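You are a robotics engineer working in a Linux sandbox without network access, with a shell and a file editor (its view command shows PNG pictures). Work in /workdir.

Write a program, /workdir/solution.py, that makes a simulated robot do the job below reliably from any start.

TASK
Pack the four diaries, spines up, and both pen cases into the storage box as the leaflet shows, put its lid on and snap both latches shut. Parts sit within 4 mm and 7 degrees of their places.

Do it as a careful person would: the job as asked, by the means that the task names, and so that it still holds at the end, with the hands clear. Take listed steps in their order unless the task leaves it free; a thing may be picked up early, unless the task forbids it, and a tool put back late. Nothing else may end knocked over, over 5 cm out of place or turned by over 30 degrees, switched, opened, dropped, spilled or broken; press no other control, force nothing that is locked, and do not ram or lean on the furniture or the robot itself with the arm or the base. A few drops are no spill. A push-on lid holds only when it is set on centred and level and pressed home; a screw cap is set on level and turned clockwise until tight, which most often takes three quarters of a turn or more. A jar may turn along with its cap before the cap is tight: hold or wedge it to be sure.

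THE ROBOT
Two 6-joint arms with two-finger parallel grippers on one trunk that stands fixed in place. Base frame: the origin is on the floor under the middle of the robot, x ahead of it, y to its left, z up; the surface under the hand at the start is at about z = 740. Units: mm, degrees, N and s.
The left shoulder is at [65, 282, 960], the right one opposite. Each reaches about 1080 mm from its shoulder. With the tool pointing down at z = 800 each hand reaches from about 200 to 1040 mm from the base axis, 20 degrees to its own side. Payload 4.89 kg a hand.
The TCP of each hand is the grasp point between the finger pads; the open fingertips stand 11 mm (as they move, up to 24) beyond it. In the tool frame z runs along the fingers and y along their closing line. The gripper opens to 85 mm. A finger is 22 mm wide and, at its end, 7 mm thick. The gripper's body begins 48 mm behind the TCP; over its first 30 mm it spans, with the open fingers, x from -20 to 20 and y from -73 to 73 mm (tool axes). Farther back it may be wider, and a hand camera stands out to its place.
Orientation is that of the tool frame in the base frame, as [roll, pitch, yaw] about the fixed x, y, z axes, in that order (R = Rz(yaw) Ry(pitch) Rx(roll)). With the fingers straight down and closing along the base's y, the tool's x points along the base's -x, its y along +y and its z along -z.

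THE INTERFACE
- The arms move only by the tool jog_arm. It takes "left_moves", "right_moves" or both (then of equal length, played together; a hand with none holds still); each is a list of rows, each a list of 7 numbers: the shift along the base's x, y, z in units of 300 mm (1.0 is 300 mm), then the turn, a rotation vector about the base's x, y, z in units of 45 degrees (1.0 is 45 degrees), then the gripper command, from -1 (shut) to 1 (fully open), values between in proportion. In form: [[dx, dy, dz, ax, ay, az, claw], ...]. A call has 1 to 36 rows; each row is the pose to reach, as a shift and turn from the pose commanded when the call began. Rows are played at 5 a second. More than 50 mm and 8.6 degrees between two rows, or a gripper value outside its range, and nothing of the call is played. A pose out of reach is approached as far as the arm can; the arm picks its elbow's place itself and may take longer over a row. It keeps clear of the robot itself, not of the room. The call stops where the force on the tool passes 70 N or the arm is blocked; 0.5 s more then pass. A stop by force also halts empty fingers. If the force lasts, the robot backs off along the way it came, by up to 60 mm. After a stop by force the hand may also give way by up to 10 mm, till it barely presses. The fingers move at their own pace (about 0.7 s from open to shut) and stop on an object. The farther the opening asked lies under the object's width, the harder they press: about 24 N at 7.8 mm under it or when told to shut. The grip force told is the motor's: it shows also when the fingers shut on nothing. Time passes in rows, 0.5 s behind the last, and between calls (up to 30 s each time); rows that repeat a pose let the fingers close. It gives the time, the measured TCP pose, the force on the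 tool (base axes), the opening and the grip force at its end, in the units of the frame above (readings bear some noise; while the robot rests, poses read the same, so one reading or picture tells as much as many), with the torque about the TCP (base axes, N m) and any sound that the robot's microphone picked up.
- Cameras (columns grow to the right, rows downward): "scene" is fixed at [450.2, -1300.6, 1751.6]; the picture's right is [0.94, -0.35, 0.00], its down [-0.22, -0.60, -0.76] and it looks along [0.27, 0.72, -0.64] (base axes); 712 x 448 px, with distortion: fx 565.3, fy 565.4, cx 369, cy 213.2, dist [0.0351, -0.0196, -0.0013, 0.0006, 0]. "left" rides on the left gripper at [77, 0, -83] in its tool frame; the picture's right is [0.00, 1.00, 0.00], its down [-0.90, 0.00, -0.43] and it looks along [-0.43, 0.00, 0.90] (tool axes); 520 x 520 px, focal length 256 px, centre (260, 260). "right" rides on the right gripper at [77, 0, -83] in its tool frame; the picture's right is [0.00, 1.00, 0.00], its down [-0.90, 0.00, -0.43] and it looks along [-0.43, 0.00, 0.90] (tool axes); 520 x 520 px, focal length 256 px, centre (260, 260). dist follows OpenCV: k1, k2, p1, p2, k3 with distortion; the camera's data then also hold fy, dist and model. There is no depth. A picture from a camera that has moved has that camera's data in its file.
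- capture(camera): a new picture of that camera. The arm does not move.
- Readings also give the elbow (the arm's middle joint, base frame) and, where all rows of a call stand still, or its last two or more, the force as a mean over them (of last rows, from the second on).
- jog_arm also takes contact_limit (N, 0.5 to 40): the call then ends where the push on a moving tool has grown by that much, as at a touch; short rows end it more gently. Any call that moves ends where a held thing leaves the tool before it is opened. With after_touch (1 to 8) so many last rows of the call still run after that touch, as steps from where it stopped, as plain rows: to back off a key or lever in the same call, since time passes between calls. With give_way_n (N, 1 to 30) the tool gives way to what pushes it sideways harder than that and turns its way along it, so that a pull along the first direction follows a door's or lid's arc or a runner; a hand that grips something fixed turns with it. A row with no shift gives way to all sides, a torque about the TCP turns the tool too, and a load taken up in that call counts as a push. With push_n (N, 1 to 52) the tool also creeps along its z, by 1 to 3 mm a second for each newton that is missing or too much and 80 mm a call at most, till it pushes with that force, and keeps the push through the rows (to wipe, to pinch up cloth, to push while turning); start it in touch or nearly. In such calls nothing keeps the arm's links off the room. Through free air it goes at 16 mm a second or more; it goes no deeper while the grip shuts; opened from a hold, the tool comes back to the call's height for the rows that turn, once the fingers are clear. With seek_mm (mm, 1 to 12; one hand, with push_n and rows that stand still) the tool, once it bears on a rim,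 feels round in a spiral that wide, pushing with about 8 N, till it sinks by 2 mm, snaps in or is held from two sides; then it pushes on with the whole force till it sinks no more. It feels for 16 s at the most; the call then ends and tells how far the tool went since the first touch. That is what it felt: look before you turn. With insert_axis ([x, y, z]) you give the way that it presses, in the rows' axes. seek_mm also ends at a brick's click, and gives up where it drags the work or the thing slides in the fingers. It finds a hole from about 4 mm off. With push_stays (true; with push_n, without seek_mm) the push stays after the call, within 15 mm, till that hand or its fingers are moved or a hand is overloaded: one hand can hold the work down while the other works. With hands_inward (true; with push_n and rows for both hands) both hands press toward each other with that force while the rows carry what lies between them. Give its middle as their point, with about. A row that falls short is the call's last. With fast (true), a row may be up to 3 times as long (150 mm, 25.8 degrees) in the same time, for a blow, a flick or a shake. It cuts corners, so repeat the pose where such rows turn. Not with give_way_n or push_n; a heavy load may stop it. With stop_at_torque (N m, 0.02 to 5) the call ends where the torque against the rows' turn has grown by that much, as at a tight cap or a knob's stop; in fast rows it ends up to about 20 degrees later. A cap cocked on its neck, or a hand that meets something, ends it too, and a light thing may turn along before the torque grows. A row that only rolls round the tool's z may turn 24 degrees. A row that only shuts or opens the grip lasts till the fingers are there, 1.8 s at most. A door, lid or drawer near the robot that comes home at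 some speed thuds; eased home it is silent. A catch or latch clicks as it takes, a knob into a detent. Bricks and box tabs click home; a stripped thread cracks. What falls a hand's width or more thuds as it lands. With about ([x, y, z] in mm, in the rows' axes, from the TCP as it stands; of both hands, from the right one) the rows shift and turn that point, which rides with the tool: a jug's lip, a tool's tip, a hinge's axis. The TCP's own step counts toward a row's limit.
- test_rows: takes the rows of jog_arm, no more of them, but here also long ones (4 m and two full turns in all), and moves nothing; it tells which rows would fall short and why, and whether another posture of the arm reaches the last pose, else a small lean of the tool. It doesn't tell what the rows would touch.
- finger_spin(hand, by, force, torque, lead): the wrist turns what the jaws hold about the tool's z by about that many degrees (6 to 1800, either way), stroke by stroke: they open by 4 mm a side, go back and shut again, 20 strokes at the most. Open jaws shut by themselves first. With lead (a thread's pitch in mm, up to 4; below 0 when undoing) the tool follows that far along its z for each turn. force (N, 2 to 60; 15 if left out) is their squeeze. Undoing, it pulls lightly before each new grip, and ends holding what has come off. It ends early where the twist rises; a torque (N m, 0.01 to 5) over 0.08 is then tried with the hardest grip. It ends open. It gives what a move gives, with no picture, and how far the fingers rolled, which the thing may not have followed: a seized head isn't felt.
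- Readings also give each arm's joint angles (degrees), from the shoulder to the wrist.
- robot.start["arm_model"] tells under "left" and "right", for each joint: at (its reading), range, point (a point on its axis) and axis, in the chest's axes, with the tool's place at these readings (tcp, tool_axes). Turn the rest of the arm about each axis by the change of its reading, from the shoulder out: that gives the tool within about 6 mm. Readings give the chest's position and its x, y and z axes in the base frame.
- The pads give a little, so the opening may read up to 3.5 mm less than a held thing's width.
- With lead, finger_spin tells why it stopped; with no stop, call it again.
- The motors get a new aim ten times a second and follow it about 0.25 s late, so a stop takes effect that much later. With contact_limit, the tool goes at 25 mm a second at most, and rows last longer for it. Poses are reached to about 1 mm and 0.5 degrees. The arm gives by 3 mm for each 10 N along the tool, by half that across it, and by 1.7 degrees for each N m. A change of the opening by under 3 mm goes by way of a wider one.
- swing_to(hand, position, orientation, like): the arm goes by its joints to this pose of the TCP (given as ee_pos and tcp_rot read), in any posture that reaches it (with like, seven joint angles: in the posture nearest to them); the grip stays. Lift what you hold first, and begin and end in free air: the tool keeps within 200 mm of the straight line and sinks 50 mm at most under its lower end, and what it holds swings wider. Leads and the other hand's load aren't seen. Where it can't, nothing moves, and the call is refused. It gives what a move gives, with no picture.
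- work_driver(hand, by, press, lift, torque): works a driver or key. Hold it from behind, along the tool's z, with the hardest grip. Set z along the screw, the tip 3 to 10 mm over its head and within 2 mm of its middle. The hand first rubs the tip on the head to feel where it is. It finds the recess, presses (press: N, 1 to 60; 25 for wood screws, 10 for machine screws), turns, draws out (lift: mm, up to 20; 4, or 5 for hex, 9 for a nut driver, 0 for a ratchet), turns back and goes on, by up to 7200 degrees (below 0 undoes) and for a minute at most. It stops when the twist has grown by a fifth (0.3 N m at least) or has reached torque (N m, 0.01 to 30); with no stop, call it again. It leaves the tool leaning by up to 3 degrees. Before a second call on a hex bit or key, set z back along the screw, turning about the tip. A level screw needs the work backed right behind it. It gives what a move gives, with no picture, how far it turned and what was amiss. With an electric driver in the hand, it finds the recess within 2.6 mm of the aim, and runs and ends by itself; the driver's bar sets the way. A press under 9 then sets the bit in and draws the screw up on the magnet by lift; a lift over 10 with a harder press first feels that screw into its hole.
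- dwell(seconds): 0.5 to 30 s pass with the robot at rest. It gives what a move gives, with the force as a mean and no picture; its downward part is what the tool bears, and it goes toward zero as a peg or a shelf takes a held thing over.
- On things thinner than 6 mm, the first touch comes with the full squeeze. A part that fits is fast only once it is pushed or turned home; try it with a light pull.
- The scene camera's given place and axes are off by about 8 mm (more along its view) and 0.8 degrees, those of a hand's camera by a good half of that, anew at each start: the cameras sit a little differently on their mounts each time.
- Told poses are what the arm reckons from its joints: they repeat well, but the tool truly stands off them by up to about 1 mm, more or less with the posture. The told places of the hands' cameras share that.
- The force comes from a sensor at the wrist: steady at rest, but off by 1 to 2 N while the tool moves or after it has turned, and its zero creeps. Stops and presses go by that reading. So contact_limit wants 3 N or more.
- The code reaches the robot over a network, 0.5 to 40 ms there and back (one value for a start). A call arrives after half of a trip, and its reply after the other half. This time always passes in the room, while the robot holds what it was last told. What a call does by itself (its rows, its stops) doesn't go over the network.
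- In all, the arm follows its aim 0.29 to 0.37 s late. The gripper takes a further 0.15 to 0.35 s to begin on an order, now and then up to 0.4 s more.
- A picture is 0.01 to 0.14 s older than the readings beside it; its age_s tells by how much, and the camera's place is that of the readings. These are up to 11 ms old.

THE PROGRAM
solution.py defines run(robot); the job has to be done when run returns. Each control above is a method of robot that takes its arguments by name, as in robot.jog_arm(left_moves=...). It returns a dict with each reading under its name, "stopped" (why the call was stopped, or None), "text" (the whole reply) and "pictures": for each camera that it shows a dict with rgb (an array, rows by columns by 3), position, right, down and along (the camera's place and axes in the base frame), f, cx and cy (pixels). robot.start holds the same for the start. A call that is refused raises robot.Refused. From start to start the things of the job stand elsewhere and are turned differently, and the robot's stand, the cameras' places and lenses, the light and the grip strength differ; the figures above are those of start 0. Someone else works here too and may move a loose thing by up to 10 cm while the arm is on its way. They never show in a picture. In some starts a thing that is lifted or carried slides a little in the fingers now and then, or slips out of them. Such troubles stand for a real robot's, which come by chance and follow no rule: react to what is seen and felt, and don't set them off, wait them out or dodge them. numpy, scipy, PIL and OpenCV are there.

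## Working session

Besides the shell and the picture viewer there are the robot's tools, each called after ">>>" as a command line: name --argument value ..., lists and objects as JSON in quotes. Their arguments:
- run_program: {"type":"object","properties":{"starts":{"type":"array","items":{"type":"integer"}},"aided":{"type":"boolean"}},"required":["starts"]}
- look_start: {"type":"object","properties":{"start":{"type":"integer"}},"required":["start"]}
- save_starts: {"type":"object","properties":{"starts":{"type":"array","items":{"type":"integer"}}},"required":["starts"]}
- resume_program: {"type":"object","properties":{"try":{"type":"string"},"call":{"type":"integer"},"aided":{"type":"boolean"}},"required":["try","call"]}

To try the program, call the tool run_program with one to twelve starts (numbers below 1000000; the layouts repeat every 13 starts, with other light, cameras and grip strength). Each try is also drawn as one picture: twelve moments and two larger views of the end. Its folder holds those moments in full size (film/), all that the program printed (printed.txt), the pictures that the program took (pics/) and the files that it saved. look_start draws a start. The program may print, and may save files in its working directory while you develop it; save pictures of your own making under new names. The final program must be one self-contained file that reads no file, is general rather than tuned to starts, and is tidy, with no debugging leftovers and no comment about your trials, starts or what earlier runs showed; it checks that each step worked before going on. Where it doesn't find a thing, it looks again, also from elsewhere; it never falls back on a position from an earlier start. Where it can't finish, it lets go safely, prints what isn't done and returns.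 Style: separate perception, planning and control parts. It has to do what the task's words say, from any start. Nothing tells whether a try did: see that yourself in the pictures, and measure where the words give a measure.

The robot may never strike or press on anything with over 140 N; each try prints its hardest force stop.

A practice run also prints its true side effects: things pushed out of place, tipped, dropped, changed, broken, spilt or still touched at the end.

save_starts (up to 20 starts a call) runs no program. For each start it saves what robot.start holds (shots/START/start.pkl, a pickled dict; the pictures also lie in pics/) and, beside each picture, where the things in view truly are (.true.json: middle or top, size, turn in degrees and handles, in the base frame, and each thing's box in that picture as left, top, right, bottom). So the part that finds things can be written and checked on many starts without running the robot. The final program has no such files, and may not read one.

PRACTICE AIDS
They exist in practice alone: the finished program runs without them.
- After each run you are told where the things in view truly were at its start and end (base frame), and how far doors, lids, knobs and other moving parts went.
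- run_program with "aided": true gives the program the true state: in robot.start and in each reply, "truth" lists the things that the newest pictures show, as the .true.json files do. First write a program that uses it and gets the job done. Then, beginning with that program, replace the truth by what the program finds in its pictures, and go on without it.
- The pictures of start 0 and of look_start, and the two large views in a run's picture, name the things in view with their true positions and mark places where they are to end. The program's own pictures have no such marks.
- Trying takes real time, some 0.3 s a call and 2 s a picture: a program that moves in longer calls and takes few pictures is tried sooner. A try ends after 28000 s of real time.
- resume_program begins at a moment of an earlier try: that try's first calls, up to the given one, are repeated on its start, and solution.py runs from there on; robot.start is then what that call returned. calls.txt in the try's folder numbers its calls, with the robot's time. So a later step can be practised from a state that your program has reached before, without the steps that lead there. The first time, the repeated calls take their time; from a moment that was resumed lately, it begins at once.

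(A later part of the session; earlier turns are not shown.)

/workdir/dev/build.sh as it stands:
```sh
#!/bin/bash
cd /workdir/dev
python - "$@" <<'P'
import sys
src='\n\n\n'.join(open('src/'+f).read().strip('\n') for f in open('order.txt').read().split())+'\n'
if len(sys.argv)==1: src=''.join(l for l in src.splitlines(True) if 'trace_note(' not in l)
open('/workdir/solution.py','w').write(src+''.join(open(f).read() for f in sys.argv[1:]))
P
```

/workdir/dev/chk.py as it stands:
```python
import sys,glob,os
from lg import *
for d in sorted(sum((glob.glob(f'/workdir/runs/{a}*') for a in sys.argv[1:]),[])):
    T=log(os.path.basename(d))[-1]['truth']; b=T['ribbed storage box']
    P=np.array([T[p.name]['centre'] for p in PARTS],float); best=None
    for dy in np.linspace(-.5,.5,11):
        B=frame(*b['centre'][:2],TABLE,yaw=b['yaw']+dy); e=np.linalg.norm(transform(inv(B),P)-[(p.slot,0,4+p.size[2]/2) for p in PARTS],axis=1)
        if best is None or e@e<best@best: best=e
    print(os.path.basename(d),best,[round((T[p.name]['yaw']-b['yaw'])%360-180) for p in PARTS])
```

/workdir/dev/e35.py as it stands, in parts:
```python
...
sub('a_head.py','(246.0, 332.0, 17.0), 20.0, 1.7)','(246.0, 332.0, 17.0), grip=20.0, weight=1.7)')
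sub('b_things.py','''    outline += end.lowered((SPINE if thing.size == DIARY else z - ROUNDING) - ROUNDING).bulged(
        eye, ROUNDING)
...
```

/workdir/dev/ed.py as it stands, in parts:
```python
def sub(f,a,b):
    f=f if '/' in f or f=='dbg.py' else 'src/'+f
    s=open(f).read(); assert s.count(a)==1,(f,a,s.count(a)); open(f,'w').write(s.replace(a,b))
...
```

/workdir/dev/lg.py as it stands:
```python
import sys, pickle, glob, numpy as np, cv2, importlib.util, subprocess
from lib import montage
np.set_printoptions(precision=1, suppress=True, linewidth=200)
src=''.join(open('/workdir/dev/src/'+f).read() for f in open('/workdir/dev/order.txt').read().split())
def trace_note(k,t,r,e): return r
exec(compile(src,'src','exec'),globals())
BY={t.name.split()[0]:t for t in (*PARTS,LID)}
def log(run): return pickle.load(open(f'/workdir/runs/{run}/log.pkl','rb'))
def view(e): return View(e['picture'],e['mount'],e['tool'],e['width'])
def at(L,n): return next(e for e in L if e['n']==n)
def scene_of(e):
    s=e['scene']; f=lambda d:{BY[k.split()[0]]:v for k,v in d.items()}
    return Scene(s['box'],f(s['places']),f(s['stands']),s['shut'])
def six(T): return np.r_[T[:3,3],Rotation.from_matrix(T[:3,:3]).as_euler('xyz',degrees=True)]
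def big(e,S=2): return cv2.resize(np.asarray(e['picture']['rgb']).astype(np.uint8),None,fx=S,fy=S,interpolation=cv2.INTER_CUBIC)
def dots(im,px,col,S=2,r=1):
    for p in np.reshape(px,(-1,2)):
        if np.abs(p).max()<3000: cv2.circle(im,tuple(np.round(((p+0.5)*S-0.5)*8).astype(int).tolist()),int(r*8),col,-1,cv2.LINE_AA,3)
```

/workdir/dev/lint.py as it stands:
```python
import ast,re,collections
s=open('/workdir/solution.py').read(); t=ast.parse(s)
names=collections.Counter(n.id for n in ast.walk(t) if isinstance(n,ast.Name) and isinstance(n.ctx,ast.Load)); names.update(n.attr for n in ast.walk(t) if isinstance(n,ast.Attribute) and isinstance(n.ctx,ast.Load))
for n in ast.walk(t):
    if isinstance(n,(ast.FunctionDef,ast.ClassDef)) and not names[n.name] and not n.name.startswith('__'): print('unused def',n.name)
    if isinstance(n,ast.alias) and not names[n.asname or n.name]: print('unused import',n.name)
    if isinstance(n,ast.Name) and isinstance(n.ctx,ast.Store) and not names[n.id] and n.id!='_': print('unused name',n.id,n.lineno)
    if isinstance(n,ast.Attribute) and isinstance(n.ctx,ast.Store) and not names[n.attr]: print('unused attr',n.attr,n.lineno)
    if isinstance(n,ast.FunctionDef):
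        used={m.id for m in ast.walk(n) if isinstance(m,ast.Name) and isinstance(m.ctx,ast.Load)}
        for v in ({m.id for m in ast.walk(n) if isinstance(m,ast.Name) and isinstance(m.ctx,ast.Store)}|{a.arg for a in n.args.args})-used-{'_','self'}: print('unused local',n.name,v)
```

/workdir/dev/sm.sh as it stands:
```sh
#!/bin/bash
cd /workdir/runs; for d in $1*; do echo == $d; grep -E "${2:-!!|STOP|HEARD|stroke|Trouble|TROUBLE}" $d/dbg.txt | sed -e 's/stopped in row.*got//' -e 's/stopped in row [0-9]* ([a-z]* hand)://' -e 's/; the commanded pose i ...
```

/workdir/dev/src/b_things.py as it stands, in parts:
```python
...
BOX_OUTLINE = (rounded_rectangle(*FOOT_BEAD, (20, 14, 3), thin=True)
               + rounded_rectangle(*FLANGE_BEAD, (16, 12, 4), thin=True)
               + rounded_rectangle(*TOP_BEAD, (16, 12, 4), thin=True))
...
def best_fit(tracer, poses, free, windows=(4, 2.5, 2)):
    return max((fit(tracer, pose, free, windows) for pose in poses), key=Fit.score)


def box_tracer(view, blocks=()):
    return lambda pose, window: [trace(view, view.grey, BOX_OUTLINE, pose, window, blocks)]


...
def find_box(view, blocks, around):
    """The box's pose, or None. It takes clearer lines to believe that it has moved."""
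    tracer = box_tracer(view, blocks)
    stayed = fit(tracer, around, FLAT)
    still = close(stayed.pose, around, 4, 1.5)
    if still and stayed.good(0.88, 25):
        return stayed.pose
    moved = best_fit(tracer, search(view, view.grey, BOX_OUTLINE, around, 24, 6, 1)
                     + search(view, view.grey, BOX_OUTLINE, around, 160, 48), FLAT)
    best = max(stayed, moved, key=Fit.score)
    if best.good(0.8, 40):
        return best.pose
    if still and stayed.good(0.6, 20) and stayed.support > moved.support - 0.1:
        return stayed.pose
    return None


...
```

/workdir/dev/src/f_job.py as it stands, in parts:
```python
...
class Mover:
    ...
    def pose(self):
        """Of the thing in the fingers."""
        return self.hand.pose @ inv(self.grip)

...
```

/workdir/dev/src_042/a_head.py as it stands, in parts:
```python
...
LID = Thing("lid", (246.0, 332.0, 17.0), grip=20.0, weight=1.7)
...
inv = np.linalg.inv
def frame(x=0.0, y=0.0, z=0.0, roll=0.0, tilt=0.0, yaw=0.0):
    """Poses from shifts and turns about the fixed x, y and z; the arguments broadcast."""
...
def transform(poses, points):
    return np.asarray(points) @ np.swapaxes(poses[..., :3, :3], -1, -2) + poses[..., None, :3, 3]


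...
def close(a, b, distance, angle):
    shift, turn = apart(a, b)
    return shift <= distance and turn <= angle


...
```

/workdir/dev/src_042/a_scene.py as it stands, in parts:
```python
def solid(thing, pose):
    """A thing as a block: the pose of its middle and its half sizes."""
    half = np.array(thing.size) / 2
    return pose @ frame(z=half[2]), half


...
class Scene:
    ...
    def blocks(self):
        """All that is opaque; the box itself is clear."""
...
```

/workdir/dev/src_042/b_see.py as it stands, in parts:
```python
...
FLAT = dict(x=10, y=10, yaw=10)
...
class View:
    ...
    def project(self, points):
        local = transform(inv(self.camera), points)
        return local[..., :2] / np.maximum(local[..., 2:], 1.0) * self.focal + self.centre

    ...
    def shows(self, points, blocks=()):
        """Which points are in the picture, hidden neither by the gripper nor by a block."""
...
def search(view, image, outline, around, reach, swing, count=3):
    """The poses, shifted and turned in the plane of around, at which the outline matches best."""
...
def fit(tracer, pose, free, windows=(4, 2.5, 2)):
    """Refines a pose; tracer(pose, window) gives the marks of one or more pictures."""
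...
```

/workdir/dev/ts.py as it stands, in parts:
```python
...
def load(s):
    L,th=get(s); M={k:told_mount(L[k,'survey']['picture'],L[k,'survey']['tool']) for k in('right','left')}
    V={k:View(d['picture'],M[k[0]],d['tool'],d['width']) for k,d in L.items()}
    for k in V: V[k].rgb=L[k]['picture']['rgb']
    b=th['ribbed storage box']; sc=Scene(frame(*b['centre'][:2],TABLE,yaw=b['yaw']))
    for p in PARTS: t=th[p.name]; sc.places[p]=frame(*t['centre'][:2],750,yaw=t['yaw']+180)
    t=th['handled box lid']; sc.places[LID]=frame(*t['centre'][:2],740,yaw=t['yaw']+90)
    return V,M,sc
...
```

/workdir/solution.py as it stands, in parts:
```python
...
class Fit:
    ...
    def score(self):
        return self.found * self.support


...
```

```bash
cd /workdir/runs; python ../dev/chk.py 046 2>/dev/null || (cd ../dev; python chk.py 046); n=$(grep -n "PLAN green" 046_start3008/dbg.txt | head -1 | cut -d: -f1); sed 's/stopped in row/row/; s/the force on the tool changed by as much as was asked.*None/touch/' 046_start3008/dbg.txt | sed -n "$((n-4)),$((n+70))p" | grep -v "sup 0.[0-4]" | cut -c1-150 | head -48; grep -h "home lid" 046*/dbg.txt; grep -c "seat lid" 046*/dbg.txt | tr '\n' ' '
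```

```text
046_start1010 [0.3 1.5 1.  1.2 1.7 1. ] [0, 0, 0, 0, 0, 0]
046_start1011 [2.3 0.9 1.  0.9 1.8 0.2] [0, 0, 0, 0, 0, 0]
046_start3004 [1.5 1.3 1.3 1.3 1.8 0.9] [0, 1, 1, 0, 0, 1]
046_start3008 [1.1 0.4 0.7 1.2 0.1 1.2] [0, 0, 0, 1, 0, 0]
046_start3010 [1.6 1.  0.4 1.5 1.6 0.6] [0, -1, 0, -1, 0, 0]
046_start3011 [1.5 1.  1.2 1.7 0.5 1.7] [1, 0, 1, 0, 0, 0]
046_start3014 [0.6 1.3 0.2 1.4 1.3 1.9] [0, 0, 0, 0, 0, 0]
046_start3015 [1.1 1.6 0.7 0.6 0.4 1.1] [0, 0, 0, 0, 1, 0]
[146 372s]   seat yellow [-0.7 -0.5 -0.2  0.1  0.4 -0.1] (-5, 5)
[149 377s]     box  sup 0.99 n 74 d 0.2  true-est [-0.5  0.7 -0.5] yaw -0.3 tilt 0/0.0
[149 377s]     thing yellow sup 0.97 n 78 d 0.2 1.00 true-est [ 0.5 -0.2  0. ] yaw -0.3 tilt 0/0.0
[149 377s]   home yellow [ 0.   0.4 -0. ]
[149 377s] PLAN green pen case right cost 0.7 lean 7 tip [ 0.  0. 94.] cam [ -0.  -89.5 190.8] -3,11 -> green pen case True 0 (0.9s)
[152 383s]     thing green  sup 1.00 n 80 d 0.3 1.00 true-est [-0.1 -0.1  0. ] yaw 0.3 tilt 0/0.0
[159 402s]     hand green  sup 0.98 n 53 d 0.8 [ 0.2  0.5 -0.1  0.3 -0.   0.2] true-est [-1.1 -0.4  0.8] yaw -0.4 tilt 9/9.6
[162 408s]     hand green  sup 1.00 n 55 d 0.8 [ 0.  -0.2  1.1 -0.   0.   0.2] true-est [ 0.1 -0.7 -0.2] yaw -0.5 tilt 1/0.4
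[162 408s]     box  sup 0.97 n 126 d 0.2  true-est [-0.4  0.4 -0.5] yaw -0.3 tilt 0/0.0
[164 415s]     hand green  sup 1.00 n 55 d 0.8 [-0.1 -0.3  0.8  0.   0.   0.2] true-est [-0.4 -0.5 -0.2] yaw -0.6 tilt 1/0.4
[164 415s]     box  sup 0.95 n 56 d 0.3  true-est [-0.2  0.4 -0.5] yaw -0.3 tilt 0/0.0
[167 422s] STOP right row 11 (right hand): touch [782.7, -277.5, 861.1] [-0.4, 0.1, -0.8] 18.0
[167 422s]   seat green  [-0.3  0.2 -0.7  0.2  0.1 -0. ] (0, 0)
[170 427s]     box  sup 0.87 n 78 d 0.2  true-est [-9.7  0.5 -0.5] yaw -0.4 tilt 0/0.0
[170 427s]     thing green  sup 1.00 n 80 d 0.3 1.00 true-est [-0.4 -0.5  0. ] yaw -0.4 tilt 0/0.0
[170 427s]   home green  [-10.2  -0.4   0. ]
[170 427s]   TROUBLE  no hand can carry the green pen case from where it is None
[174 436s]     box  sup 0.85 n 139 d 0.2  true-est [-0.5  0.5 -0.5] yaw -0.3 tilt 0/0.0
[177 442s]     thing lid sup 1.00 n 126 d 0.3 1.00 true-est [-0.7 -0.3  0.3] yaw -0.4 tilt 0/0.0
[177 442s]     thing white  sup 0.54 n 43 d 0.8 1.00 true-est [-248.2 -348.    -6. ] yaw -35.0 tilt 0/0.0
[177 442s]     thing yellow sup 1.00 n 33 d 0.8 1.00 true-est [-12.3   1.3   0. ] yaw -0.0 tilt 0/0.0
[183 456s]     thing blue d sup 1.00 n 80 d 0.3 1.00 true-est [ 0.5 -0.6  0. ] yaw -0.4 tilt 0/0.0
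[183 456s]     thing pink d sup 1.00 n 80 d 0.3 1.00 true-est [ 0.5 -0.6  0. ] yaw -0.1 tilt 0/0.0
[183 456s]     thing purple sup 1.00 n 80 d 0.3 1.00 true-est [ 0.2 -0.7  0. ] yaw -0.4 tilt 0/0.0
[183 456s]     thing white  sup 1.00 n 80 d 0.3 1.00 true-est [ 0.6 -0.3  0. ] yaw -0.4 tilt 0/0.0
[186 461s]     thing green  sup 1.00 n 80 d 0.4 1.00 true-est [-0.3 -0.7  0. ] yaw -0.4 tilt 0/0.0
[186 461s]   home green  [-1.1 -0.2  0.1]
[189 465s]     box  sup 0.82 n 140 d 0.2  true-est [-0.2  1.  -0.5] yaw -0.4 tilt 0/0.0
[189 465s]     thing blue d sup 1.00 n 80 d 0.3 1.00 true-est [ 0.4 -0.   0. ] yaw -0.4 tilt 0/0.0
[189 465s]     thing pink d sup 1.00 n 80 d 0.3 1.00 true-est [0.4 0.2 0. ] yaw -0.1 tilt 0/0.0
[189 465s]     thing purple sup 1.00 n 80 d 0.3 1.00 true-est [-0.1  0.   0. ] yaw -0.2 tilt 0/0.0
[189 465s]     thing white  sup 0.95 n 76 d 0.5 1.00 true-est [-0.1  2.7  0. ] yaw -0.4 tilt 0/0.0
[189 465s]     thing yellow sup 1.00 n 80 d 0.4 1.00 true-est [0.7 0.  0. ] yaw -0.3 tilt 0/0.0
[189 465s]     thing green  sup 1.00 n 80 d 0.4 1.00 true-est [-0.2 -0.4  0. ] yaw -0.4 tilt 0/0.0
[189 465s]   home blue d [-1.3  0.8 -0. ]
[189 465s]   home pink d [-0.2  1.4 -0.3]
[189 465s]   home purple [ 0.6  1.  -0.2]
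[189 465s]   home white  [ 1.1 -3.1  0. ]
[189 465s]   home white  [ 1.1 -3.1  0. ]
[189 465s] PLAN white diary right cost 2.1 lean 0 tip [ 0.  0. 98.] cam [ -0. -77. 205.] -3,7 -> white diary True 0 (1.2s)
[192 471s]     thing white  sup 1.00 n 80 d 0.1 1.00 true-est [-0.   0.2  0. ] yaw -0.4 tilt 0/0.0
[200 489s] STOP right row 9 (right hand): touch [794.5, -236.8, 867.0] [0.8, -0.4, -2.9] 28.1
[200 489s]   seat white  [ 0.2 -0.2  1.  -0.1  0.2  0.2] (0, 0)
[203 494s]     box  sup 0.96 n 82 d 0.3  true-est [-0.6  0.5 -0.5] yaw -0.4 tilt 0/0.0
[203 494s]     thing white  sup 0.99 n 79 d 0.2 1.00 true-est [-0.2 -0.4  0. ] yaw 0.3 tilt 0/0.0
[203 494s]   home white  [-1.4  0.1  0.3]
[203 494s]   home yellow [ 0.1  0.2 -0.1]
[203 494s]   home green  [-0.8 -0.1  0. ]
[245 585s]   home lid [ 0.9  0.3 -0.2]
[227 530s]   home lid [-0.8 -0.8  0.7]
[246 612s]   home lid [-0.9  0.4 -0.1]
[233 557s]   home lid [-0.   0.1 -0.3]
[250 612s]   home lid [-0.7 -0.1 -0.1]
[279 722s]   home lid [-0.4 -0.6  0.1]
[207 488s]   home lid [-0.1 -0.5 -0.1]
[236 606s]   home lid [-0.3  0.4 -0.1]
046_start1010/dbg.txt:1 046_start1011/dbg.txt:1 046_start3004/dbg.txt:1 046_start3008/dbg.txt:1 046_start3010/dbg.txt:1 046_start3011/dbg.txt:1 046_start3014/dbg.txt:1 046_start3015/dbg.txt:1 
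```

```bash
cd /workdir/dev; cat > q6.py <<'P'
from lg import *
L=log('046_start3008'); e=at(L,170); v=view(e); sc=scene_of(e)
tr=box_tracer(v,sc.blocks()); around=sc.box
st=fit(tr,around,FLAT); mv=best_fit(tr, search(v, v.grey, BOX_OUTLINE, around, 24, 6, 1)+ search(v, v.grey, BOX_OUTLINE, around, 160, 48), FLAT)
for r in (st,mv): print(r.support,r.found,r.doubt,six(inv(around)@r.pose))
ims=[]
for r in (st,mv):
    im=big(e); P=transform(r.pose,BOX_OUTLINE.points); s=v.shows(P,sc.blocks()); dots(im,v.project(P[s]),(255,0,0),r=1.5); ims.append(im[:800,100:940])
cv2.imwrite('v.png',np.hstack(ims)[...,::-1])
P
python q6.py; grep -n "^def trace" -A42 src/b_see.py; grep -n "^def fit" -A25 src/b_see.py
```

```text
0.8275862068965517 72 0.26515704167450965 [ 0.1 -0.2  0.   0.   0.   0. ]
0.8666666666666667 78 0.23638650517455762 [ 9.5 -0.1  0.   0.   0.   0.1]
188:def trace(view, image, outline, pose, window, blocks):
189-    """Looks for the outline's lines within so many pixels of where this pose puts them.
190-
191-    In a colour image any change of colour counts as an edge.
192-    """
193-    outline = outline[view.shows(transform(pose, outline.points), blocks)]
194-    pixels = view.project(transform(pose, outline.points))
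195-    along = view.project(transform(pose, outline.points + outline.tangents)) - pixels
196-    along /= np.linalg.norm(along, axis=1, keepdims=True)
197-    depths = transform(inv(view.camera) @ pose, outline.points)[:, 2:]
198-    zoom = np.maximum(THIN_FROM / depths, 1) if outline.thin else np.ones_like(depths)
199-    across = along[:, ::-1] * (1, -1) * zoom
200-    steps = np.arange(-window - 4, window + 4.01, 0.25)
201-    strip = (pixels[:, None, None] + across[:, None, None] * steps[:, None, None]
202-             + along[:, None, None] * np.arange(-2, 3)[:, None])
203-    profiles = np.array([
204-        map_coordinates(channel, [strip[..., 1], strip[..., 0]], float, order=1, mode="nearest")
205-        for channel in np.moveaxis(np.atleast_3d(image), 2, 0)]).mean(axis=3)
206-    if outline.thin:
207-        response = -gaussian_filter1d(profiles[0], 4.8, order=2, truncate=6) * 16 / 0.012
208-    else:
209-        slopes = gaussian_filter1d(profiles, 4.0, order=1) * 4 / 0.025
210-        response = slopes[0] if image.ndim == 2 else np.linalg.norm(slopes, axis=0)
211-    response[:, np.abs(steps) > window] = 0
212-    offsets = steps[np.argmax(response * (1 - 0.4 * (steps / window)**2), axis=1)]
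213-    found = (response.max(axis=1) > 1) & (np.abs(offsets) < window)
214-    return Marks(view, outline.points[found], (pixels + across * offsets[:, None])[found],
215-                 (across / zoom**2)[found], len(found))
216-
217-
218-@dataclass
219-class Fit:
220-    pose: np.ndarray
221-    support: float              # share of the lines in sight that were found in their place
222-    found: int
223-    doubt: float                # mm or degrees for one pixel of noise, in the worst direction
224-
225-    def good(self, support=0.6, found=25, doubt=1.5):
226-        return self.support >= support and self.found >= found and self.doubt <= doubt
227-
228-    def score(self):
229-        return self.found * self.support
230-
251:def fit(tracer, pose, free, windows=(4, 2.5, 2)):
252-    """Refines a pose; tracer(pose, window) gives the marks of one or more pictures."""
253-    def misses(values):
254-        moved = pose @ nudge(free, values)
255-        return np.concatenate([m.misses(moved) for m in marks])
256-
257-    for window in windows:
258-        marks = tracer(pose, window)
259-        values, doubt = robust_step(misses, list(free.values()), window / 5)
260-        pose = pose @ nudge(free, values)
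261-    found = int((np.abs(misses(())) < 1.0).sum())
262-    return Fit(pose, found / max(sum(m.sought for m in marks), 1), found, doubt)
263-
264-
```

View /workdir/dev/v.png

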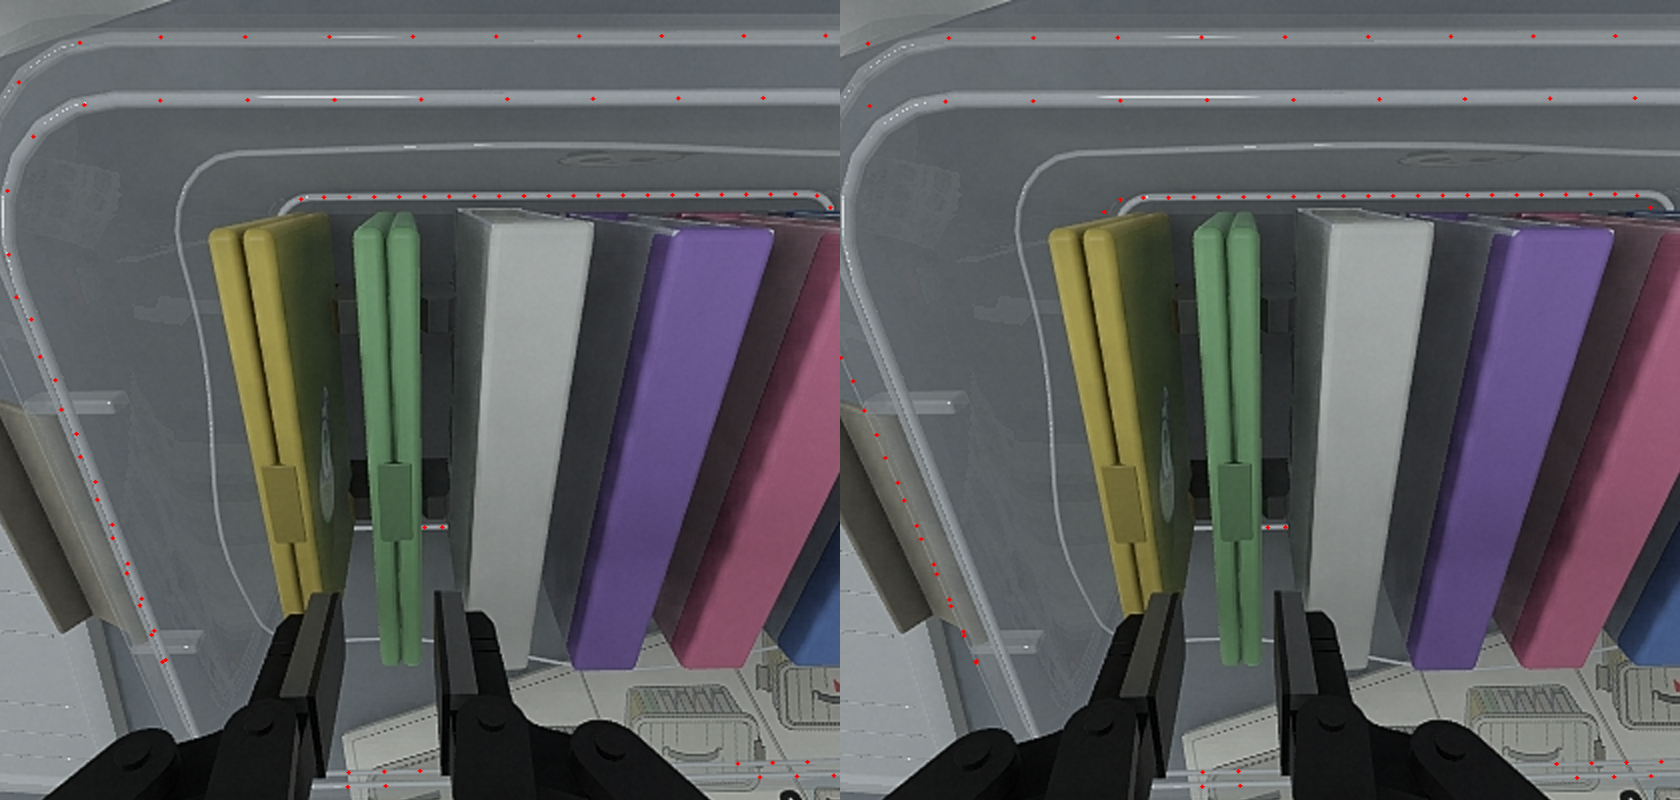

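```bash
cd /workdir/dev; nproc; cat > q7.py <<'P'
import os; os.environ['OMP_NUM_THREADS']='1'; os.environ['OPENBLAS_NUM_THREADS']='1'
from lg import *
import re, multiprocessing as mp
cv2.setNumThreads(1)
def one(run):
    L=log(run); out=[]; rng=np.random.default_rng(1)
    ns={int(m.group(1)) for m in re.finditer(r'\[(\d+) \d+s\]\s+box  sup',open(f'/workdir/runs/{run}/dbg.txt').read())}
    for e in L:
        t=e['truth'].get('ribbed storage box')
        if e['n'] not in ns or not t or t['n']!=e['n']: continue
        sc=scene_of(e); v=view(e); bl=sc.blocks()
        if np.linalg.norm(sc.box[:2,3]-t['centre'][:2])>3.5: continue
        if 'held' in e: bl=bl+[solid(BY[e['held'].split()[0]],e['tool']@inv(e['nominal']))]
        elif LID not in sc.places: continue
        tr=box_tracer(v,bl)
        for k in range(3):
            a=rng.uniform(0,6.28) if k==1 else rng.choice([0,math.pi]); d=[0,rng.uniform(10,100),rng.uniform(8,40)][k]
            around=sc.box@frame(d*math.cos(a),d*math.sin(a))
            st=fit(tr,around,FLAT); still=close(st.pose,around,4,1.5)
            mv=st if still and st.good(0.88,25) else best_fit(tr, search(v, v.grey, BOX_OUTLINE, around, 24, 6, 1)+ search(v, v.grey, BOX_OUTLINE, around, 160, 48), FLAT)
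            f=lambda r:(r.support,r.found,r.doubt,np.linalg.norm(r.pose[:2,3]-t['centre'][:2]))
            out.append((run,e['n'],k,still,f(st),f(mv)))
    return out
runs=[p.split('/')[-2] for p in sorted(glob.glob('/workdir/runs/046*/log.pkl')+glob.glob('/workdir/runs/035*/log.pkl')+glob.glob('/workdir/runs/032*/log.pkl'))]
with mp.Pool(os.cpu_count()) as p: R=sum(p.map(one,runs),[])
pickle.dump(R,open('q7.pkl','wb')); print(len(R))
P
time python q7.py
cat > q8.py <<'P'
import pickle,collections
R=pickle.load(open('q7.pkl','rb'))
good=lambda r,s,n:r[0]>=s and r[1]>=n and r[2]<=1.5
sc=lambda r:r[0]*r[1]
for margin in (1,1.1,1.2,1.3,1.5):
    C=collections.Counter()
    for run,n,k,still,st,mv in R:
        best=mv if sc(mv)>sc(st)*(margin if still else 1) else st
        r=st if still and good(st,.88,25) else best if good(best,.8,40) else st if still and good(st,.6,20) and st[0]>mv[0]-.1 else None
        C[k,'none' if r is None else 'ok' if r[3]<5.5 else 'WRONG']+=1
    print(margin,sorted(C.items()))
P
python q8.py
```

```text
2
1413
1 [((0, 'WRONG'), 2), ((0, 'ok'), 469), ((1, 'WRONG'), 9), ((1, 'none'), 87), ((1, 'ok'), 375), ((2, 'WRONG'), 18), ((2, 'none'), 66), ((2, 'ok'), 387)]
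1.1 [((0, 'WRONG'), 2), ((0, 'ok'), 469), ((1, 'WRONG'), 9), ((1, 'none'), 87), ((1, 'ok'), 375), ((2, 'WRONG'), 18), ((2, 'none'), 66), ((2, 'ok'), 387)]
1.2 [((0, 'WRONG'), 1), ((0, 'ok'), 470), ((1, 'WRONG'), 9), ((1, 'none'), 87), ((1, 'ok'), 375), ((2, 'WRONG'), 17), ((2, 'none'), 67), ((2, 'ok'), 387)]
1.3 [((0, 'WRONG'), 1), ((0, 'ok'), 470), ((1, 'WRONG'), 9), ((1, 'none'), 87), ((1, 'ok'), 375), ((2, 'WRONG'), 18), ((2, 'none'), 67), ((2, 'ok'), 386)]
1.5 [((0, 'none'), 1), ((0, 'ok'), 470), ((1, 'WRONG'), 9), ((1, 'none'), 87), ((1, 'ok'), 375), ((2, 'WRONG'), 19), ((2, 'none'), 69), ((2, 'ok'), 383)]
real	2m52.920s
user	5m1.288s
sys	0m7.443s
```

```bash
cd /workdir/dev; python - <<'P'
from ed import *
sub('b_things.py','''    best = max(stayed, moved, key=Fit.score)
''','''    best = moved if moved.score() > stayed.score() * (1.25 if still else 1) else stayed
''')
P
./build.sh; python lint.py; grep -n '.\{101,\}' ../solution.py; grep -n "truth\|trace_note\|open(" ../solution.py; cp ../solution.py final_047.py; cp -r src src_047; wc -l ../solution.py
```

```text
1858 ../solution.py
```

>>> run_program --starts '[4003,4004,4005,4006,4007,4008,4009,4010,4011,4012,4013,4014]'

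```text
start 4003: the program ran to its end; ended at 753 s after 297 calls; force stops 0; side effects: none; picture: runs/047_start4003/film.png
truly, at the start (base frame, mm): ribbed storage box middle [852.0, -243.0, 822.0], turned -168.0 degrees; blue diary middle [757.0, 112.0, 812.0], turned -176.0 degrees; pink diary middle [906.0, 123.0, 812.0], turned -176.0 degrees; purple diary middle [704.0, 108.0, 812.0], turned -176.0 degrees; white diary middle [853.0, 119.0, 812.0], turned -176.0 degrees; green pen case middle [805.0, 115.0, 810.0], turned -176.0 degrees; yellow pen case middle [656.0, 104.0, 810.0], turned -176.0 degrees; handled box lid middle [802.0, -606.0, 760.0], turned 177.0 degrees; right ribbed box latch middle [671.0, -280.0, 876.0], turned to 120.0 degrees (shut 0.0, open 120.0); book rack middle [783.0, 114.0, 762.0], turned 4.0 degrees
truly, at the end (base frame, mm): ribbed storage box middle [816.0, -241.0, 822.0], turned -142.0 degrees; blue diary middle [904.0, -173.0, 806.0], turned 38.0 degrees; pink diary middle [864.0, -203.0, 806.0], turned 37.0 degrees; purple diary middle [827.0, -233.0, 806.0], turned 37.0 degrees; white diary middle [789.0, -262.0, 806.0], turned 38.0 degrees; green pen case middle [755.0, -289.0, 804.0], turned 37.0 degrees; yellow pen case middle [725.0, -313.0, 804.0], turned 38.0 degrees; handled box lid middle [816.0, -241.0, 912.0], turned 38.0 degrees; right ribbed box latch middle [683.0, -344.0, 902.0], turned to -0.0 degrees (shut 0.0, open 120.0)
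truly, parts that move: right ribbed box latch turns from 0 (shut) to 120 (open) degrees: 120 at the start, -0 to 120 on the way, -0 at the end; left ribbed box latch turns from 0 (shut) to 120 (open) degrees: 120 at the start, -0 to 120 on the way, -0 at the end
The box is packed and latched.

start 4004: the program ran to its end; ended at 753 s after 301 calls; force stops 0; side effects: none; picture: runs/047_start4004/film.png
truly, at the start (base frame, mm): ribbed storage box middle [856.0, -67.0, 822.0], turned -8.0 degrees; blue diary middle [781.0, 215.0, 812.0], turned -168.0 degrees; pink diary middle [927.0, 245.0, 812.0], turned -168.0 degrees; purple diary middle [729.0, 205.0, 812.0], turned -168.0 degrees; white diary middle [875.0, 235.0, 812.0], turned -168.0 degrees; green pen case middle [828.0, 225.0, 810.0], turned -168.0 degrees; yellow pen case middle [682.0, 195.0, 810.0], turned -168.0 degrees; handled box lid middle [903.0, -564.0, 760.0], turned -108.0 degrees; left ribbed box latch middle [672.0, -41.0, 876.0], turned to 120.0 degrees (shut 0.0, open 120.0); book rack middle [807.0, 221.0, 762.0], turned 12.0 degrees
truly, at the end (base frame, mm): ribbed storage box middle [860.0, -69.0, 822.0], turned -29.0 degrees; blue diary middle [762.0, -15.0, 806.0], turned 151.0 degrees; pink diary middle [805.0, -39.0, 806.0], turned 152.0 degrees; purple diary middle [847.0, -62.0, 806.0], turned 151.0 degrees; white diary middle [889.0, -85.0, 806.0], turned 151.0 degrees; green pen case middle [927.0, -106.0, 804.0], turned 151.0 degrees; yellow pen case middle [962.0, -124.0, 804.0], turned 151.0 degrees; handled box lid middle [860.0, -69.0, 912.0], turned -29.0 degrees
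truly, parts that move: left ribbed box latch turns from 0 (shut) to 120 (open) degrees: 120 at the start, -0 to 120 on the way, -0 at the end; right ribbed box latch turns from 0 (shut) to 120 (open) degrees: 120 at the start, -0 to 120 on the way, -0 at the end
The box is packed and latched.

start 4005: the program ran to its end; ended at 685 s after 286 calls; force stops 0; side effects: none; picture: runs/047_start4005/film.png
truly, at the start (base frame, mm): ribbed storage box middle [835.0, -160.0, 822.0], turned 85.0 degrees; blue diary middle [827.0, 165.0, 812.0], turned -179.0 degrees; pink diary middle [976.0, 169.0, 812.0], turned -179.0 degrees; purple diary middle [774.0, 164.0, 812.0], turned -179.0 degrees; white diary middle [923.0, 168.0, 812.0], turned -179.0 degrees; green pen case middle [875.0, 166.0, 810.0], turned -179.0 degrees; yellow pen case middle [726.0, 162.0, 810.0], turned -179.0 degrees; handled box lid middle [832.0, -590.0, 760.0], turned -68.0 degrees; left ribbed box latch middle [817.0, -344.0, 876.0], turned to 120.0 degrees (shut 0.0, open 120.0); right ribbed box latch middle [852.0, 25.0, 876.0], turned to 120.0 degrees (shut 0.0, open 120.0); book rack middle [854.0, 166.0, 762.0], turned 1.0 degrees
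truly, at the end (base frame, mm): ribbed storage box middle [835.0, -157.0, 822.0], turned 85.0 degrees; blue diary middle [824.0, -268.0, 806.0], turned -95.0 degrees; pink diary middle [829.0, -220.0, 806.0], turned -96.0 degrees; purple diary middle [834.0, -170.0, 806.0], turned -95.0 degrees; white diary middle [838.0, -123.0, 806.0], turned -95.0 degrees; green pen case middle [842.0, -81.0, 804.0], turned -95.0 degrees; yellow pen case middle [845.0, -42.0, 804.0], turned -95.0 degrees; handled box lid middle [835.0, -157.0, 912.0], turned 85.0 degrees; left ribbed box latch middle [819.0, -325.0, 902.0], turned to -0.0 degrees (shut 0.0, open 120.0)
truly, parts that move: left ribbed box latch turns from 0 (shut) to 120 (open) degrees: 120 at the start, -0 to 120 on the way, -0 at the end; right ribbed box latch turns from 0 (shut) to 120 (open) degrees: 120 at the start, -0 to 120 on the way, -0 at the end
The box is packed and latched.

start 4006: the program ran to its end; ended at 576 s after 246 calls; force stops 0; side effects: none; picture: runs/047_start4006/film.png
truly, at the start (base frame, mm): ribbed storage box middle [773.0, -190.0, 822.0], turned -90.0 degrees; blue diary middle [773.0, 102.0, 812.0], turned 173.0 degrees; pink diary middle [921.0, 84.0, 812.0], turned 173.0 degrees; purple diary middle [721.0, 108.0, 812.0], turned 173.0 degrees; white diary middle [869.0, 91.0, 812.0], turned 173.0 degrees; green pen case middle [821.0, 96.0, 810.0], turned 173.0 degrees; yellow pen case middle [673.0, 114.0, 810.0], turned 173.0 degrees; handled box lid middle [909.0, -576.0, 760.0], turned -155.0 degrees; left ribbed box latch middle [772.0, -5.0, 876.0], turned to 120.0 degrees (shut 0.0, open 120.0); right ribbed box latch middle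 [775.0, -375.0, 876.0], turned to 120.0 degrees (shut 0.0, open 120.0); book rack middle [800.0, 99.0, 762.0], turned -7.0 degrees
truly, at the end (base frame, mm): ribbed storage box middle [773.0, -189.0, 822.0], turned -90.0 degrees; blue diary middle [771.0, -78.0, 806.0], turned 90.0 degrees; pink diary middle [773.0, -126.0, 806.0], turned 90.0 degrees; purple diary middle [773.0, -176.0, 806.0], turned 90.0 degrees; white diary middle [773.0, -223.0, 806.0], turned 91.0 degrees; green pen case middle [774.0, -266.0, 804.0], turned 91.0 degrees; yellow pen case middle [775.0, -305.0, 804.0], turned 90.0 degrees; handled box lid middle [773.0, -189.0, 912.0], turned -90.0 degrees; right ribbed box latch middle [775.0, -357.0, 902.0], turned to -0.0 degrees (shut 0.0, open 120.0)
truly, parts that move: left ribbed box latch turns from 0 (shut) to 120 (open) degrees: 120 at the start, -0 to 120 on the way, -0 at the end; right ribbed box latch turns from 0 (shut) to 120 (open) degrees: 120 at the start, -0 to 120 on the way, -0 at the end
The box is packed and latched.

start 4007: the program ran to its end; ended at 701 s after 293 calls; force stops 0; side effects: none; picture: runs/047_start4007/film.png
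truly, at the start (base frame, mm): ribbed storage box middle [811.0, -331.0, 822.0], turned 88.0 degrees; blue diary middle [783.0, 1.0, 812.0], turned -174.0 degrees; pink diary middle [931.0, 16.0, 812.0], turned -174.0 degrees; purple diary middle [730.0, -4.0, 812.0], turned -174.0 degrees; white diary middle [878.0, 11.0, 812.0], turned -174.0 degrees; green pen case middle [831.0, 6.0, 810.0], turned -174.0 degrees; yellow pen case middle [682.0, -9.0, 810.0], turned -174.0 degrees; handled box lid middle [797.0, -698.0, 760.0], turned 93.0 degrees; left ribbed box latch middle [805.0, -516.0, 876.0], turned to 120.0 degrees (shut 0.0, open 120.0); right ribbed box latch middle [817.0, -146.0, 876.0], turned to 120.0 degrees (shut 0.0, open 120.0)
truly, at the end (base frame, mm): ribbed storage box middle [812.0, -333.0, 822.0], turned 88.0 degrees; blue diary middle [808.0, -444.0, 806.0], turned -92.0 degrees; pink diary middle [810.0, -395.0, 806.0], turned -92.0 degrees; purple diary middle [812.0, -347.0, 806.0], turned -92.0 degrees; white diary middle [813.0, -300.0, 806.0], turned -92.0 degrees; green pen case middle [814.0, -257.0, 804.0], turned -92.0 degrees; yellow pen case middle [815.0, -217.0, 804.0], turned -92.0 degrees; handled box lid middle [812.0, -333.0, 912.0], turned -92.0 degrees
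truly, parts that move: left ribbed box latch turns from 0 (shut) to 120 (open) degrees: 120 at the start, -0 to 120 on the way, -0 at the end; right ribbed box latch turns from 0 (shut) to 120 (open) degrees: 120 at the start, -0 to 120 on the way, -0 at the end
The box is packed and latched.

start 4008: the program ran to its end; ended at 936 s after 385 calls; force stops 0; side effects: none; picture: runs/047_start4008/film.png
truly, at the start (base frame, mm): ribbed storage box middle [791.0, -246.0, 822.0], turned -95.0 degrees; blue diary middle [802.0, 78.0, 812.0], turned -174.0 degrees; pink diary middle [950.0, 93.0, 812.0], turned -174.0 degrees; purple diary middle [749.0, 73.0, 812.0], turned -174.0 degrees; white diary middle [897.0, 88.0, 812.0], turned -174.0 degrees; green pen case middle [850.0, 83.0, 810.0], turned -174.0 degrees; yellow pen case middle [701.0, 68.0, 810.0], turned -174.0 degrees; handled box lid middle [845.0, -709.0, 760.0], turned -46.0 degrees; right ribbed box latch middle [773.0, -430.0, 876.0], turned to 120.0 degrees (shut 0.0, open 120.0); left ribbed box latch middle [809.0, -62.0, 876.0], turned to 120.0 degrees (shut 0.0, open 120.0)
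truly, at the end (base frame, mm): ribbed storage box middle [792.0, -244.0, 822.0], turned -96.0 degrees; blue diary middle [802.0, -133.0, 806.0], turned 84.0 degrees; pink diary middle [798.0, -182.0, 806.0], turned 84.0 degrees; purple diary middle [793.0, -230.0, 806.0], turned 84.0 degrees; white diary middle [788.0, -278.0, 806.0], turned 84.0 degrees; green pen case middle [784.0, -319.0, 804.0], turned 84.0 degrees; yellow pen case middle [781.0, -359.0, 804.0], turned 84.0 degrees; handled box lid middle [792.0, -244.0, 912.0], turned -96.0 degrees; right ribbed box latch middle [775.0, -411.0, 902.0], turned to -0.0 degrees (shut 0.0, open 120.0)
truly, parts that move: right ribbed box latch turns from 0 (shut) to 120 (open) degrees: 120 at the start, -0 to 120 on the way, -0 at the end; left ribbed box latch turns from 0 (shut) to 120 (open) degrees: 120 at the start, -0 to 120 on the way, -0 at the end
While packing the yellow pen case: the yellow pen case is not in the fingers.
While packing the yellow pen case: the yellow pen case is not in the fingers.
While packing the yellow pen case: the yellow pen case is not in the fingers.
The box is packed and latched.

start 4009: the program ran to its end; ended at 596 s after 250 calls; force stops 0; side effects: none; picture: runs/047_start4009/film.png
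truly, at the start (base frame, mm): ribbed storage box middle [803.0, -203.0, 822.0], turned -103.0 degrees; blue diary middle [761.0, 142.0, 812.0], turned 177.0 degrees; pink diary middle [909.0, 134.0, 812.0], turned 177.0 degrees; purple diary middle [708.0, 145.0, 812.0], turned 177.0 degrees; white diary middle [856.0, 137.0, 812.0], turned 177.0 degrees; green pen case middle [808.0, 139.0, 810.0], turned 177.0 degrees; yellow pen case middle [660.0, 147.0, 810.0], turned 177.0 degrees; handled box lid middle [901.0, -664.0, 760.0], turned 158.0 degrees; right ribbed box latch middle [762.0, -384.0, 876.0], turned to 120.0 degrees (shut 0.0, open 120.0); left ribbed box latch middle [843.0, -22.0, 876.0], turned to 120.0 degrees (shut 0.0, open 120.0); book rack middle [787.0, 140.0, 762.0], turned -3.0 degrees
truly, at the end (base frame, mm): ribbed storage box middle [803.0, -201.0, 822.0], turned -103.0 degrees; blue diary middle [828.0, -93.0, 806.0], turned 77.0 degrees; pink diary middle [817.0, -140.0, 806.0], turned 78.0 degrees; purple diary middle [807.0, -187.0, 806.0], turned 77.0 degrees; white diary middle [796.0, -236.0, 806.0], turned 77.0 degrees; green pen case middle [786.0, -277.0, 804.0], turned 77.0 degrees; yellow pen case middle [777.0, -315.0, 804.0], turned 77.0 degrees; handled box lid middle [803.0, -201.0, 912.0], turned 77.0 degrees; right ribbed box latch middle [766.0, -366.0, 902.0], turned to -0.0 degrees (shut 0.0, open 120.0)
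truly, parts that move: right ribbed box latch turns from 0 (shut) to 120 (open) degrees: 120 at the start, -0 to 120 on the way, -0 at the end; left ribbed box latch turns from 0 (shut) to 120 (open) degrees: 120 at the start, -0 to 120 on the way, -0 at the end
The box is packed and latched.

start 4010: the program ran to its end; ended at 747 s after 299 calls; force stops 0; side effects: none; picture: runs/047_start4010/film.png
truly, at the start (base frame, mm): ribbed storage box middle [826.0, -146.0, 822.0], turned 100.0 degrees; blue diary middle [822.0, 200.0, 812.0], turned 171.0 degrees; pink diary middle [970.0, 177.0, 812.0], turned 171.0 degrees; purple diary middle [770.0, 208.0, 812.0], turned 171.0 degrees; white diary middle [917.0, 185.0, 812.0], turned 171.0 degrees; green pen case middle [870.0, 192.0, 810.0], turned 171.0 degrees; yellow pen case middle [723.0, 215.0, 810.0], turned 171.0 degrees; handled box lid middle [829.0, -572.0, 760.0], turned -176.0 degrees; right ribbed box latch middle [795.0, 37.0, 876.0], turned to 120.0 degrees (shut 0.0, open 120.0); book rack middle [849.0, 196.0, 762.0], turned -9.0 degrees; left ribbed box latch middle [858.0, -329.0, 876.0], turned to 120.0 degrees (shut 0.0, open 120.0)
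truly, at the end (base frame, mm): ribbed storage box middle [826.0, -145.0, 822.0], turned 100.0 degrees; blue diary middle [846.0, -254.0, 806.0], turned -80.0 degrees; pink diary middle [836.0, -205.0, 806.0], turned -80.0 degrees; purple diary middle [828.0, -158.0, 806.0], turned -80.0 degrees; white diary middle [820.0, -112.0, 806.0], turned -80.0 degrees; green pen case middle [813.0, -69.0, 804.0], turned -80.0 degrees; yellow pen case middle [805.0, -30.0, 804.0], turned -80.0 degrees; handled box lid middle [826.0, -145.0, 912.0], turned 100.0 degrees
truly, parts that move: right ribbed box latch turns from 0 (shut) to 120 (open) degrees: 120 at the start, -0 to 120 on the way, -0 at the end; left ribbed box latch turns from 0 (shut) to 120 (open) degrees: 120 at the start, -0 to 120 on the way, -0 at the end
The box is packed and latched.

start 4011: the program ran to its end; ended at 683 s after 272 calls; force stops 0; side effects: none; picture: runs/047_start4011/film.png
truly, at the start (base frame, mm): ribbed storage box middle [887.0, -154.0, 822.0], turned 102.0 degrees; blue diary middle [782.0, 178.0, 812.0], turned -162.0 degrees; pink diary middle [924.0, 223.0, 812.0], turned -162.0 degrees; purple diary middle [731.0, 162.0, 812.0], turned -162.0 degrees; white diary middle [873.0, 207.0, 812.0], turned -162.0 degrees; green pen case middle [827.0, 193.0, 810.0], turned -162.0 degrees; yellow pen case middle [685.0, 147.0, 810.0], turned -162.0 degrees; handled box lid middle [917.0, -558.0, 760.0], turned 177.0 degrees; book rack middle [807.0, 186.0, 762.0], turned 18.0 degrees; right ribbed box latch middle [848.0, 27.0, 876.0], turned to 120.0 degrees (shut 0.0, open 120.0); left ribbed box latch middle [925.0, -336.0, 876.0], turned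 to 120.0 degrees (shut 0.0, open 120.0)
truly, at the end (base frame, mm): ribbed storage box middle [887.0, -156.0, 822.0], turned 102.0 degrees; blue diary middle [910.0, -264.0, 806.0], turned -78.0 degrees; pink diary middle [900.0, -217.0, 806.0], turned -78.0 degrees; purple diary middle [889.0, -170.0, 806.0], turned -78.0 degrees; white diary middle [880.0, -124.0, 806.0], turned -78.0 degrees; green pen case middle [871.0, -80.0, 804.0], turned -78.0 degrees; yellow pen case middle [863.0, -42.0, 804.0], turned -78.0 degrees; handled box lid middle [887.0, -155.0, 912.0], turned -78.0 degrees
truly, parts that move: right ribbed box latch turns from 0 (shut) to 120 (open) degrees: 120 at the start, -0 to 120 on the way, -0 at the end; left ribbed box latch turns from 0 (shut) to 120 (open) degrees: 120 at the start, -0 to 120 on the way, -0 at the end
The box is packed and latched.

start 4012: the program ran to its end; ended at 823 s after 323 calls; force stops 0; side effects: none; picture: runs/047_start4012/film.png
truly, at the start (base frame, mm): ribbed storage box middle [834.0, -187.0, 822.0], turned 168.0 degrees; blue diary middle [782.0, 246.0, 812.0], turned 157.0 degrees; pink diary middle [920.0, 189.0, 812.0], turned 157.0 degrees; purple diary middle [733.0, 267.0, 812.0], turned 157.0 degrees; white diary middle [871.0, 209.0, 812.0], turned 157.0 degrees; green pen case middle [827.0, 228.0, 810.0], turned 157.0 degrees; yellow pen case middle [689.0, 285.0, 810.0], turned 157.0 degrees; handled box lid middle [936.0, -560.0, 760.0], turned -3.0 degrees; right ribbed box latch middle [653.0, -148.0, 876.0], turned to 120.0 degrees (shut 0.0, open 120.0); book rack middle [807.0, 236.0, 762.0], turned -23.0 degrees
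truly, at the end (base frame, mm): ribbed storage box middle [840.0, -190.0, 822.0], turned 154.0 degrees; blue diary middle [938.0, -237.0, 806.0], turned -26.0 degrees; pink diary middle [895.0, -219.0, 806.0], turned -26.0 degrees; purple diary middle [852.0, -195.0, 806.0], turned -26.0 degrees; white diary middle [810.0, -175.0, 806.0], turned -26.0 degrees; green pen case middle [770.0, -157.0, 804.0], turned -27.0 degrees; yellow pen case middle [735.0, -139.0, 804.0], turned -26.0 degrees; handled box lid middle [839.0, -190.0, 912.0], turned 154.0 degrees; right ribbed box latch middle [688.0, -116.0, 902.0], turned to -0.0 degrees (shut 0.0, open 120.0)
truly, parts that move: right ribbed box latch turns from 0 (shut) to 120 (open) degrees: 120 at the start, -0 to 120 on the way, -0 at the end; left ribbed box latch turns from 0 (shut) to 120 (open) degrees: 120 at the start, -0 to 120 on the way, -0 at the end
While putting the lid on: the lid is not in the fingers.
The box is packed and latched.

start 4013: the program ran to its end; ended at 709 s after 293 calls; force stops 0; side effects: none; picture: runs/047_start4013/film.png
truly, at the start (base frame, mm): ribbed storage box middle [838.0, -192.0, 822.0], turned -68.0 degrees; blue diary middle [785.0, 89.0, 812.0], turned -164.0 degrees; pink diary middle [928.0, 129.0, 812.0], turned -164.0 degrees; purple diary middle [734.0, 75.0, 812.0], turned -164.0 degrees; white diary middle [877.0, 115.0, 812.0], turned -164.0 degrees; green pen case middle [831.0, 102.0, 810.0], turned -164.0 degrees; yellow pen case middle [688.0, 62.0, 810.0], turned -164.0 degrees; handled box lid middle [833.0, -629.0, 760.0], turned -120.0 degrees; left ribbed box latch middle [768.0, -21.0, 877.0], turned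 to 118.5 degrees (shut 0.0, open 120.0); book rack middle [810.0, 96.0, 762.0], turned 16.0 degrees
truly, at the end (base frame, mm): ribbed storage box middle [837.0, -191.0, 822.0], turned -68.0 degrees; blue diary middle [795.0, -88.0, 806.0], turned 112.0 degrees; pink diary middle [814.0, -133.0, 806.0], turned 112.0 degrees; purple diary middle [832.0, -179.0, 806.0], turned 112.0 degrees; white diary middle [850.0, -224.0, 806.0], turned 112.0 degrees; green pen case middle [866.0, -263.0, 804.0], turned 112.0 degrees; yellow pen case middle [880.0, -298.0, 804.0], turned 112.0 degrees; handled box lid middle [838.0, -190.0, 912.0], turned -67.0 degrees
truly, parts that move: left ribbed box latch turns from 0 (shut) to 120 (open) degrees: 118.5 at the start, -0 to 118.5 on the way, -0 at the end; right ribbed box latch turns from 0 (shut) to 120 (open) degrees: 120 at the start, -0 to 120 on the way, -0 at the end
The box is packed and latched.

start 4014: the program ran to its end; ended at 590 s after 240 calls; force stops 0; side effects: none; picture: runs/047_start4014/film.png
truly, at the start (base frame, mm): ribbed storage box middle [796.0, -246.0, 822.0], turned 93.0 degrees; blue diary middle [788.0, 94.0, 812.0], turned 161.0 degrees; pink diary middle [929.0, 44.0, 812.0], turned 161.0 degrees; purple diary middle [738.0, 111.0, 812.0], turned 161.0 degrees; white diary middle [879.0, 62.0, 812.0], turned 161.0 degrees; green pen case middle [834.0, 78.0, 810.0], turned 161.0 degrees; yellow pen case middle [693.0, 127.0, 810.0], turned 161.0 degrees; handled box lid middle [866.0, -625.0, 760.0], turned 6.0 degrees; left ribbed box latch middle [807.0, -431.0, 876.0], turned to 120.0 degrees (shut 0.0, open 120.0); right ribbed box latch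 middle [785.0, -61.0, 876.0], turned to 120.0 degrees (shut 0.0, open 120.0); book rack middle [813.0, 85.0, 762.0], turned -19.0 degrees
truly, at the end (base frame, mm): ribbed storage box middle [796.0, -247.0, 822.0], turned 94.0 degrees; blue diary middle [802.0, -358.0, 806.0], turned -86.0 degrees; pink diary middle [800.0, -309.0, 806.0], turned -87.0 degrees; purple diary middle [797.0, -260.0, 806.0], turned -87.0 degrees; white diary middle [794.0, -214.0, 806.0], turned -87.0 degrees; green pen case middle [792.0, -171.0, 804.0], turned -87.0 degrees; yellow pen case middle [789.0, -131.0, 804.0], turned -86.0 degrees; handled box lid middle [796.0, -247.0, 912.0], turned -86.0 degrees; left ribbed box latch middle [807.0, -415.0, 902.0], turned to -0.0 degrees (shut 0.0, open 120.0)
truly, parts that move: left ribbed box latch turns from 0 (shut) to 120 (open) degrees: 120 at the start, -0 to 120 on the way, -0 at the end; right ribbed box latch turns from 0 (shut) to 120 (open) degrees: 120 at the start, -0 to 120 on the way, -0 at the end
The box is packed and latched.
```

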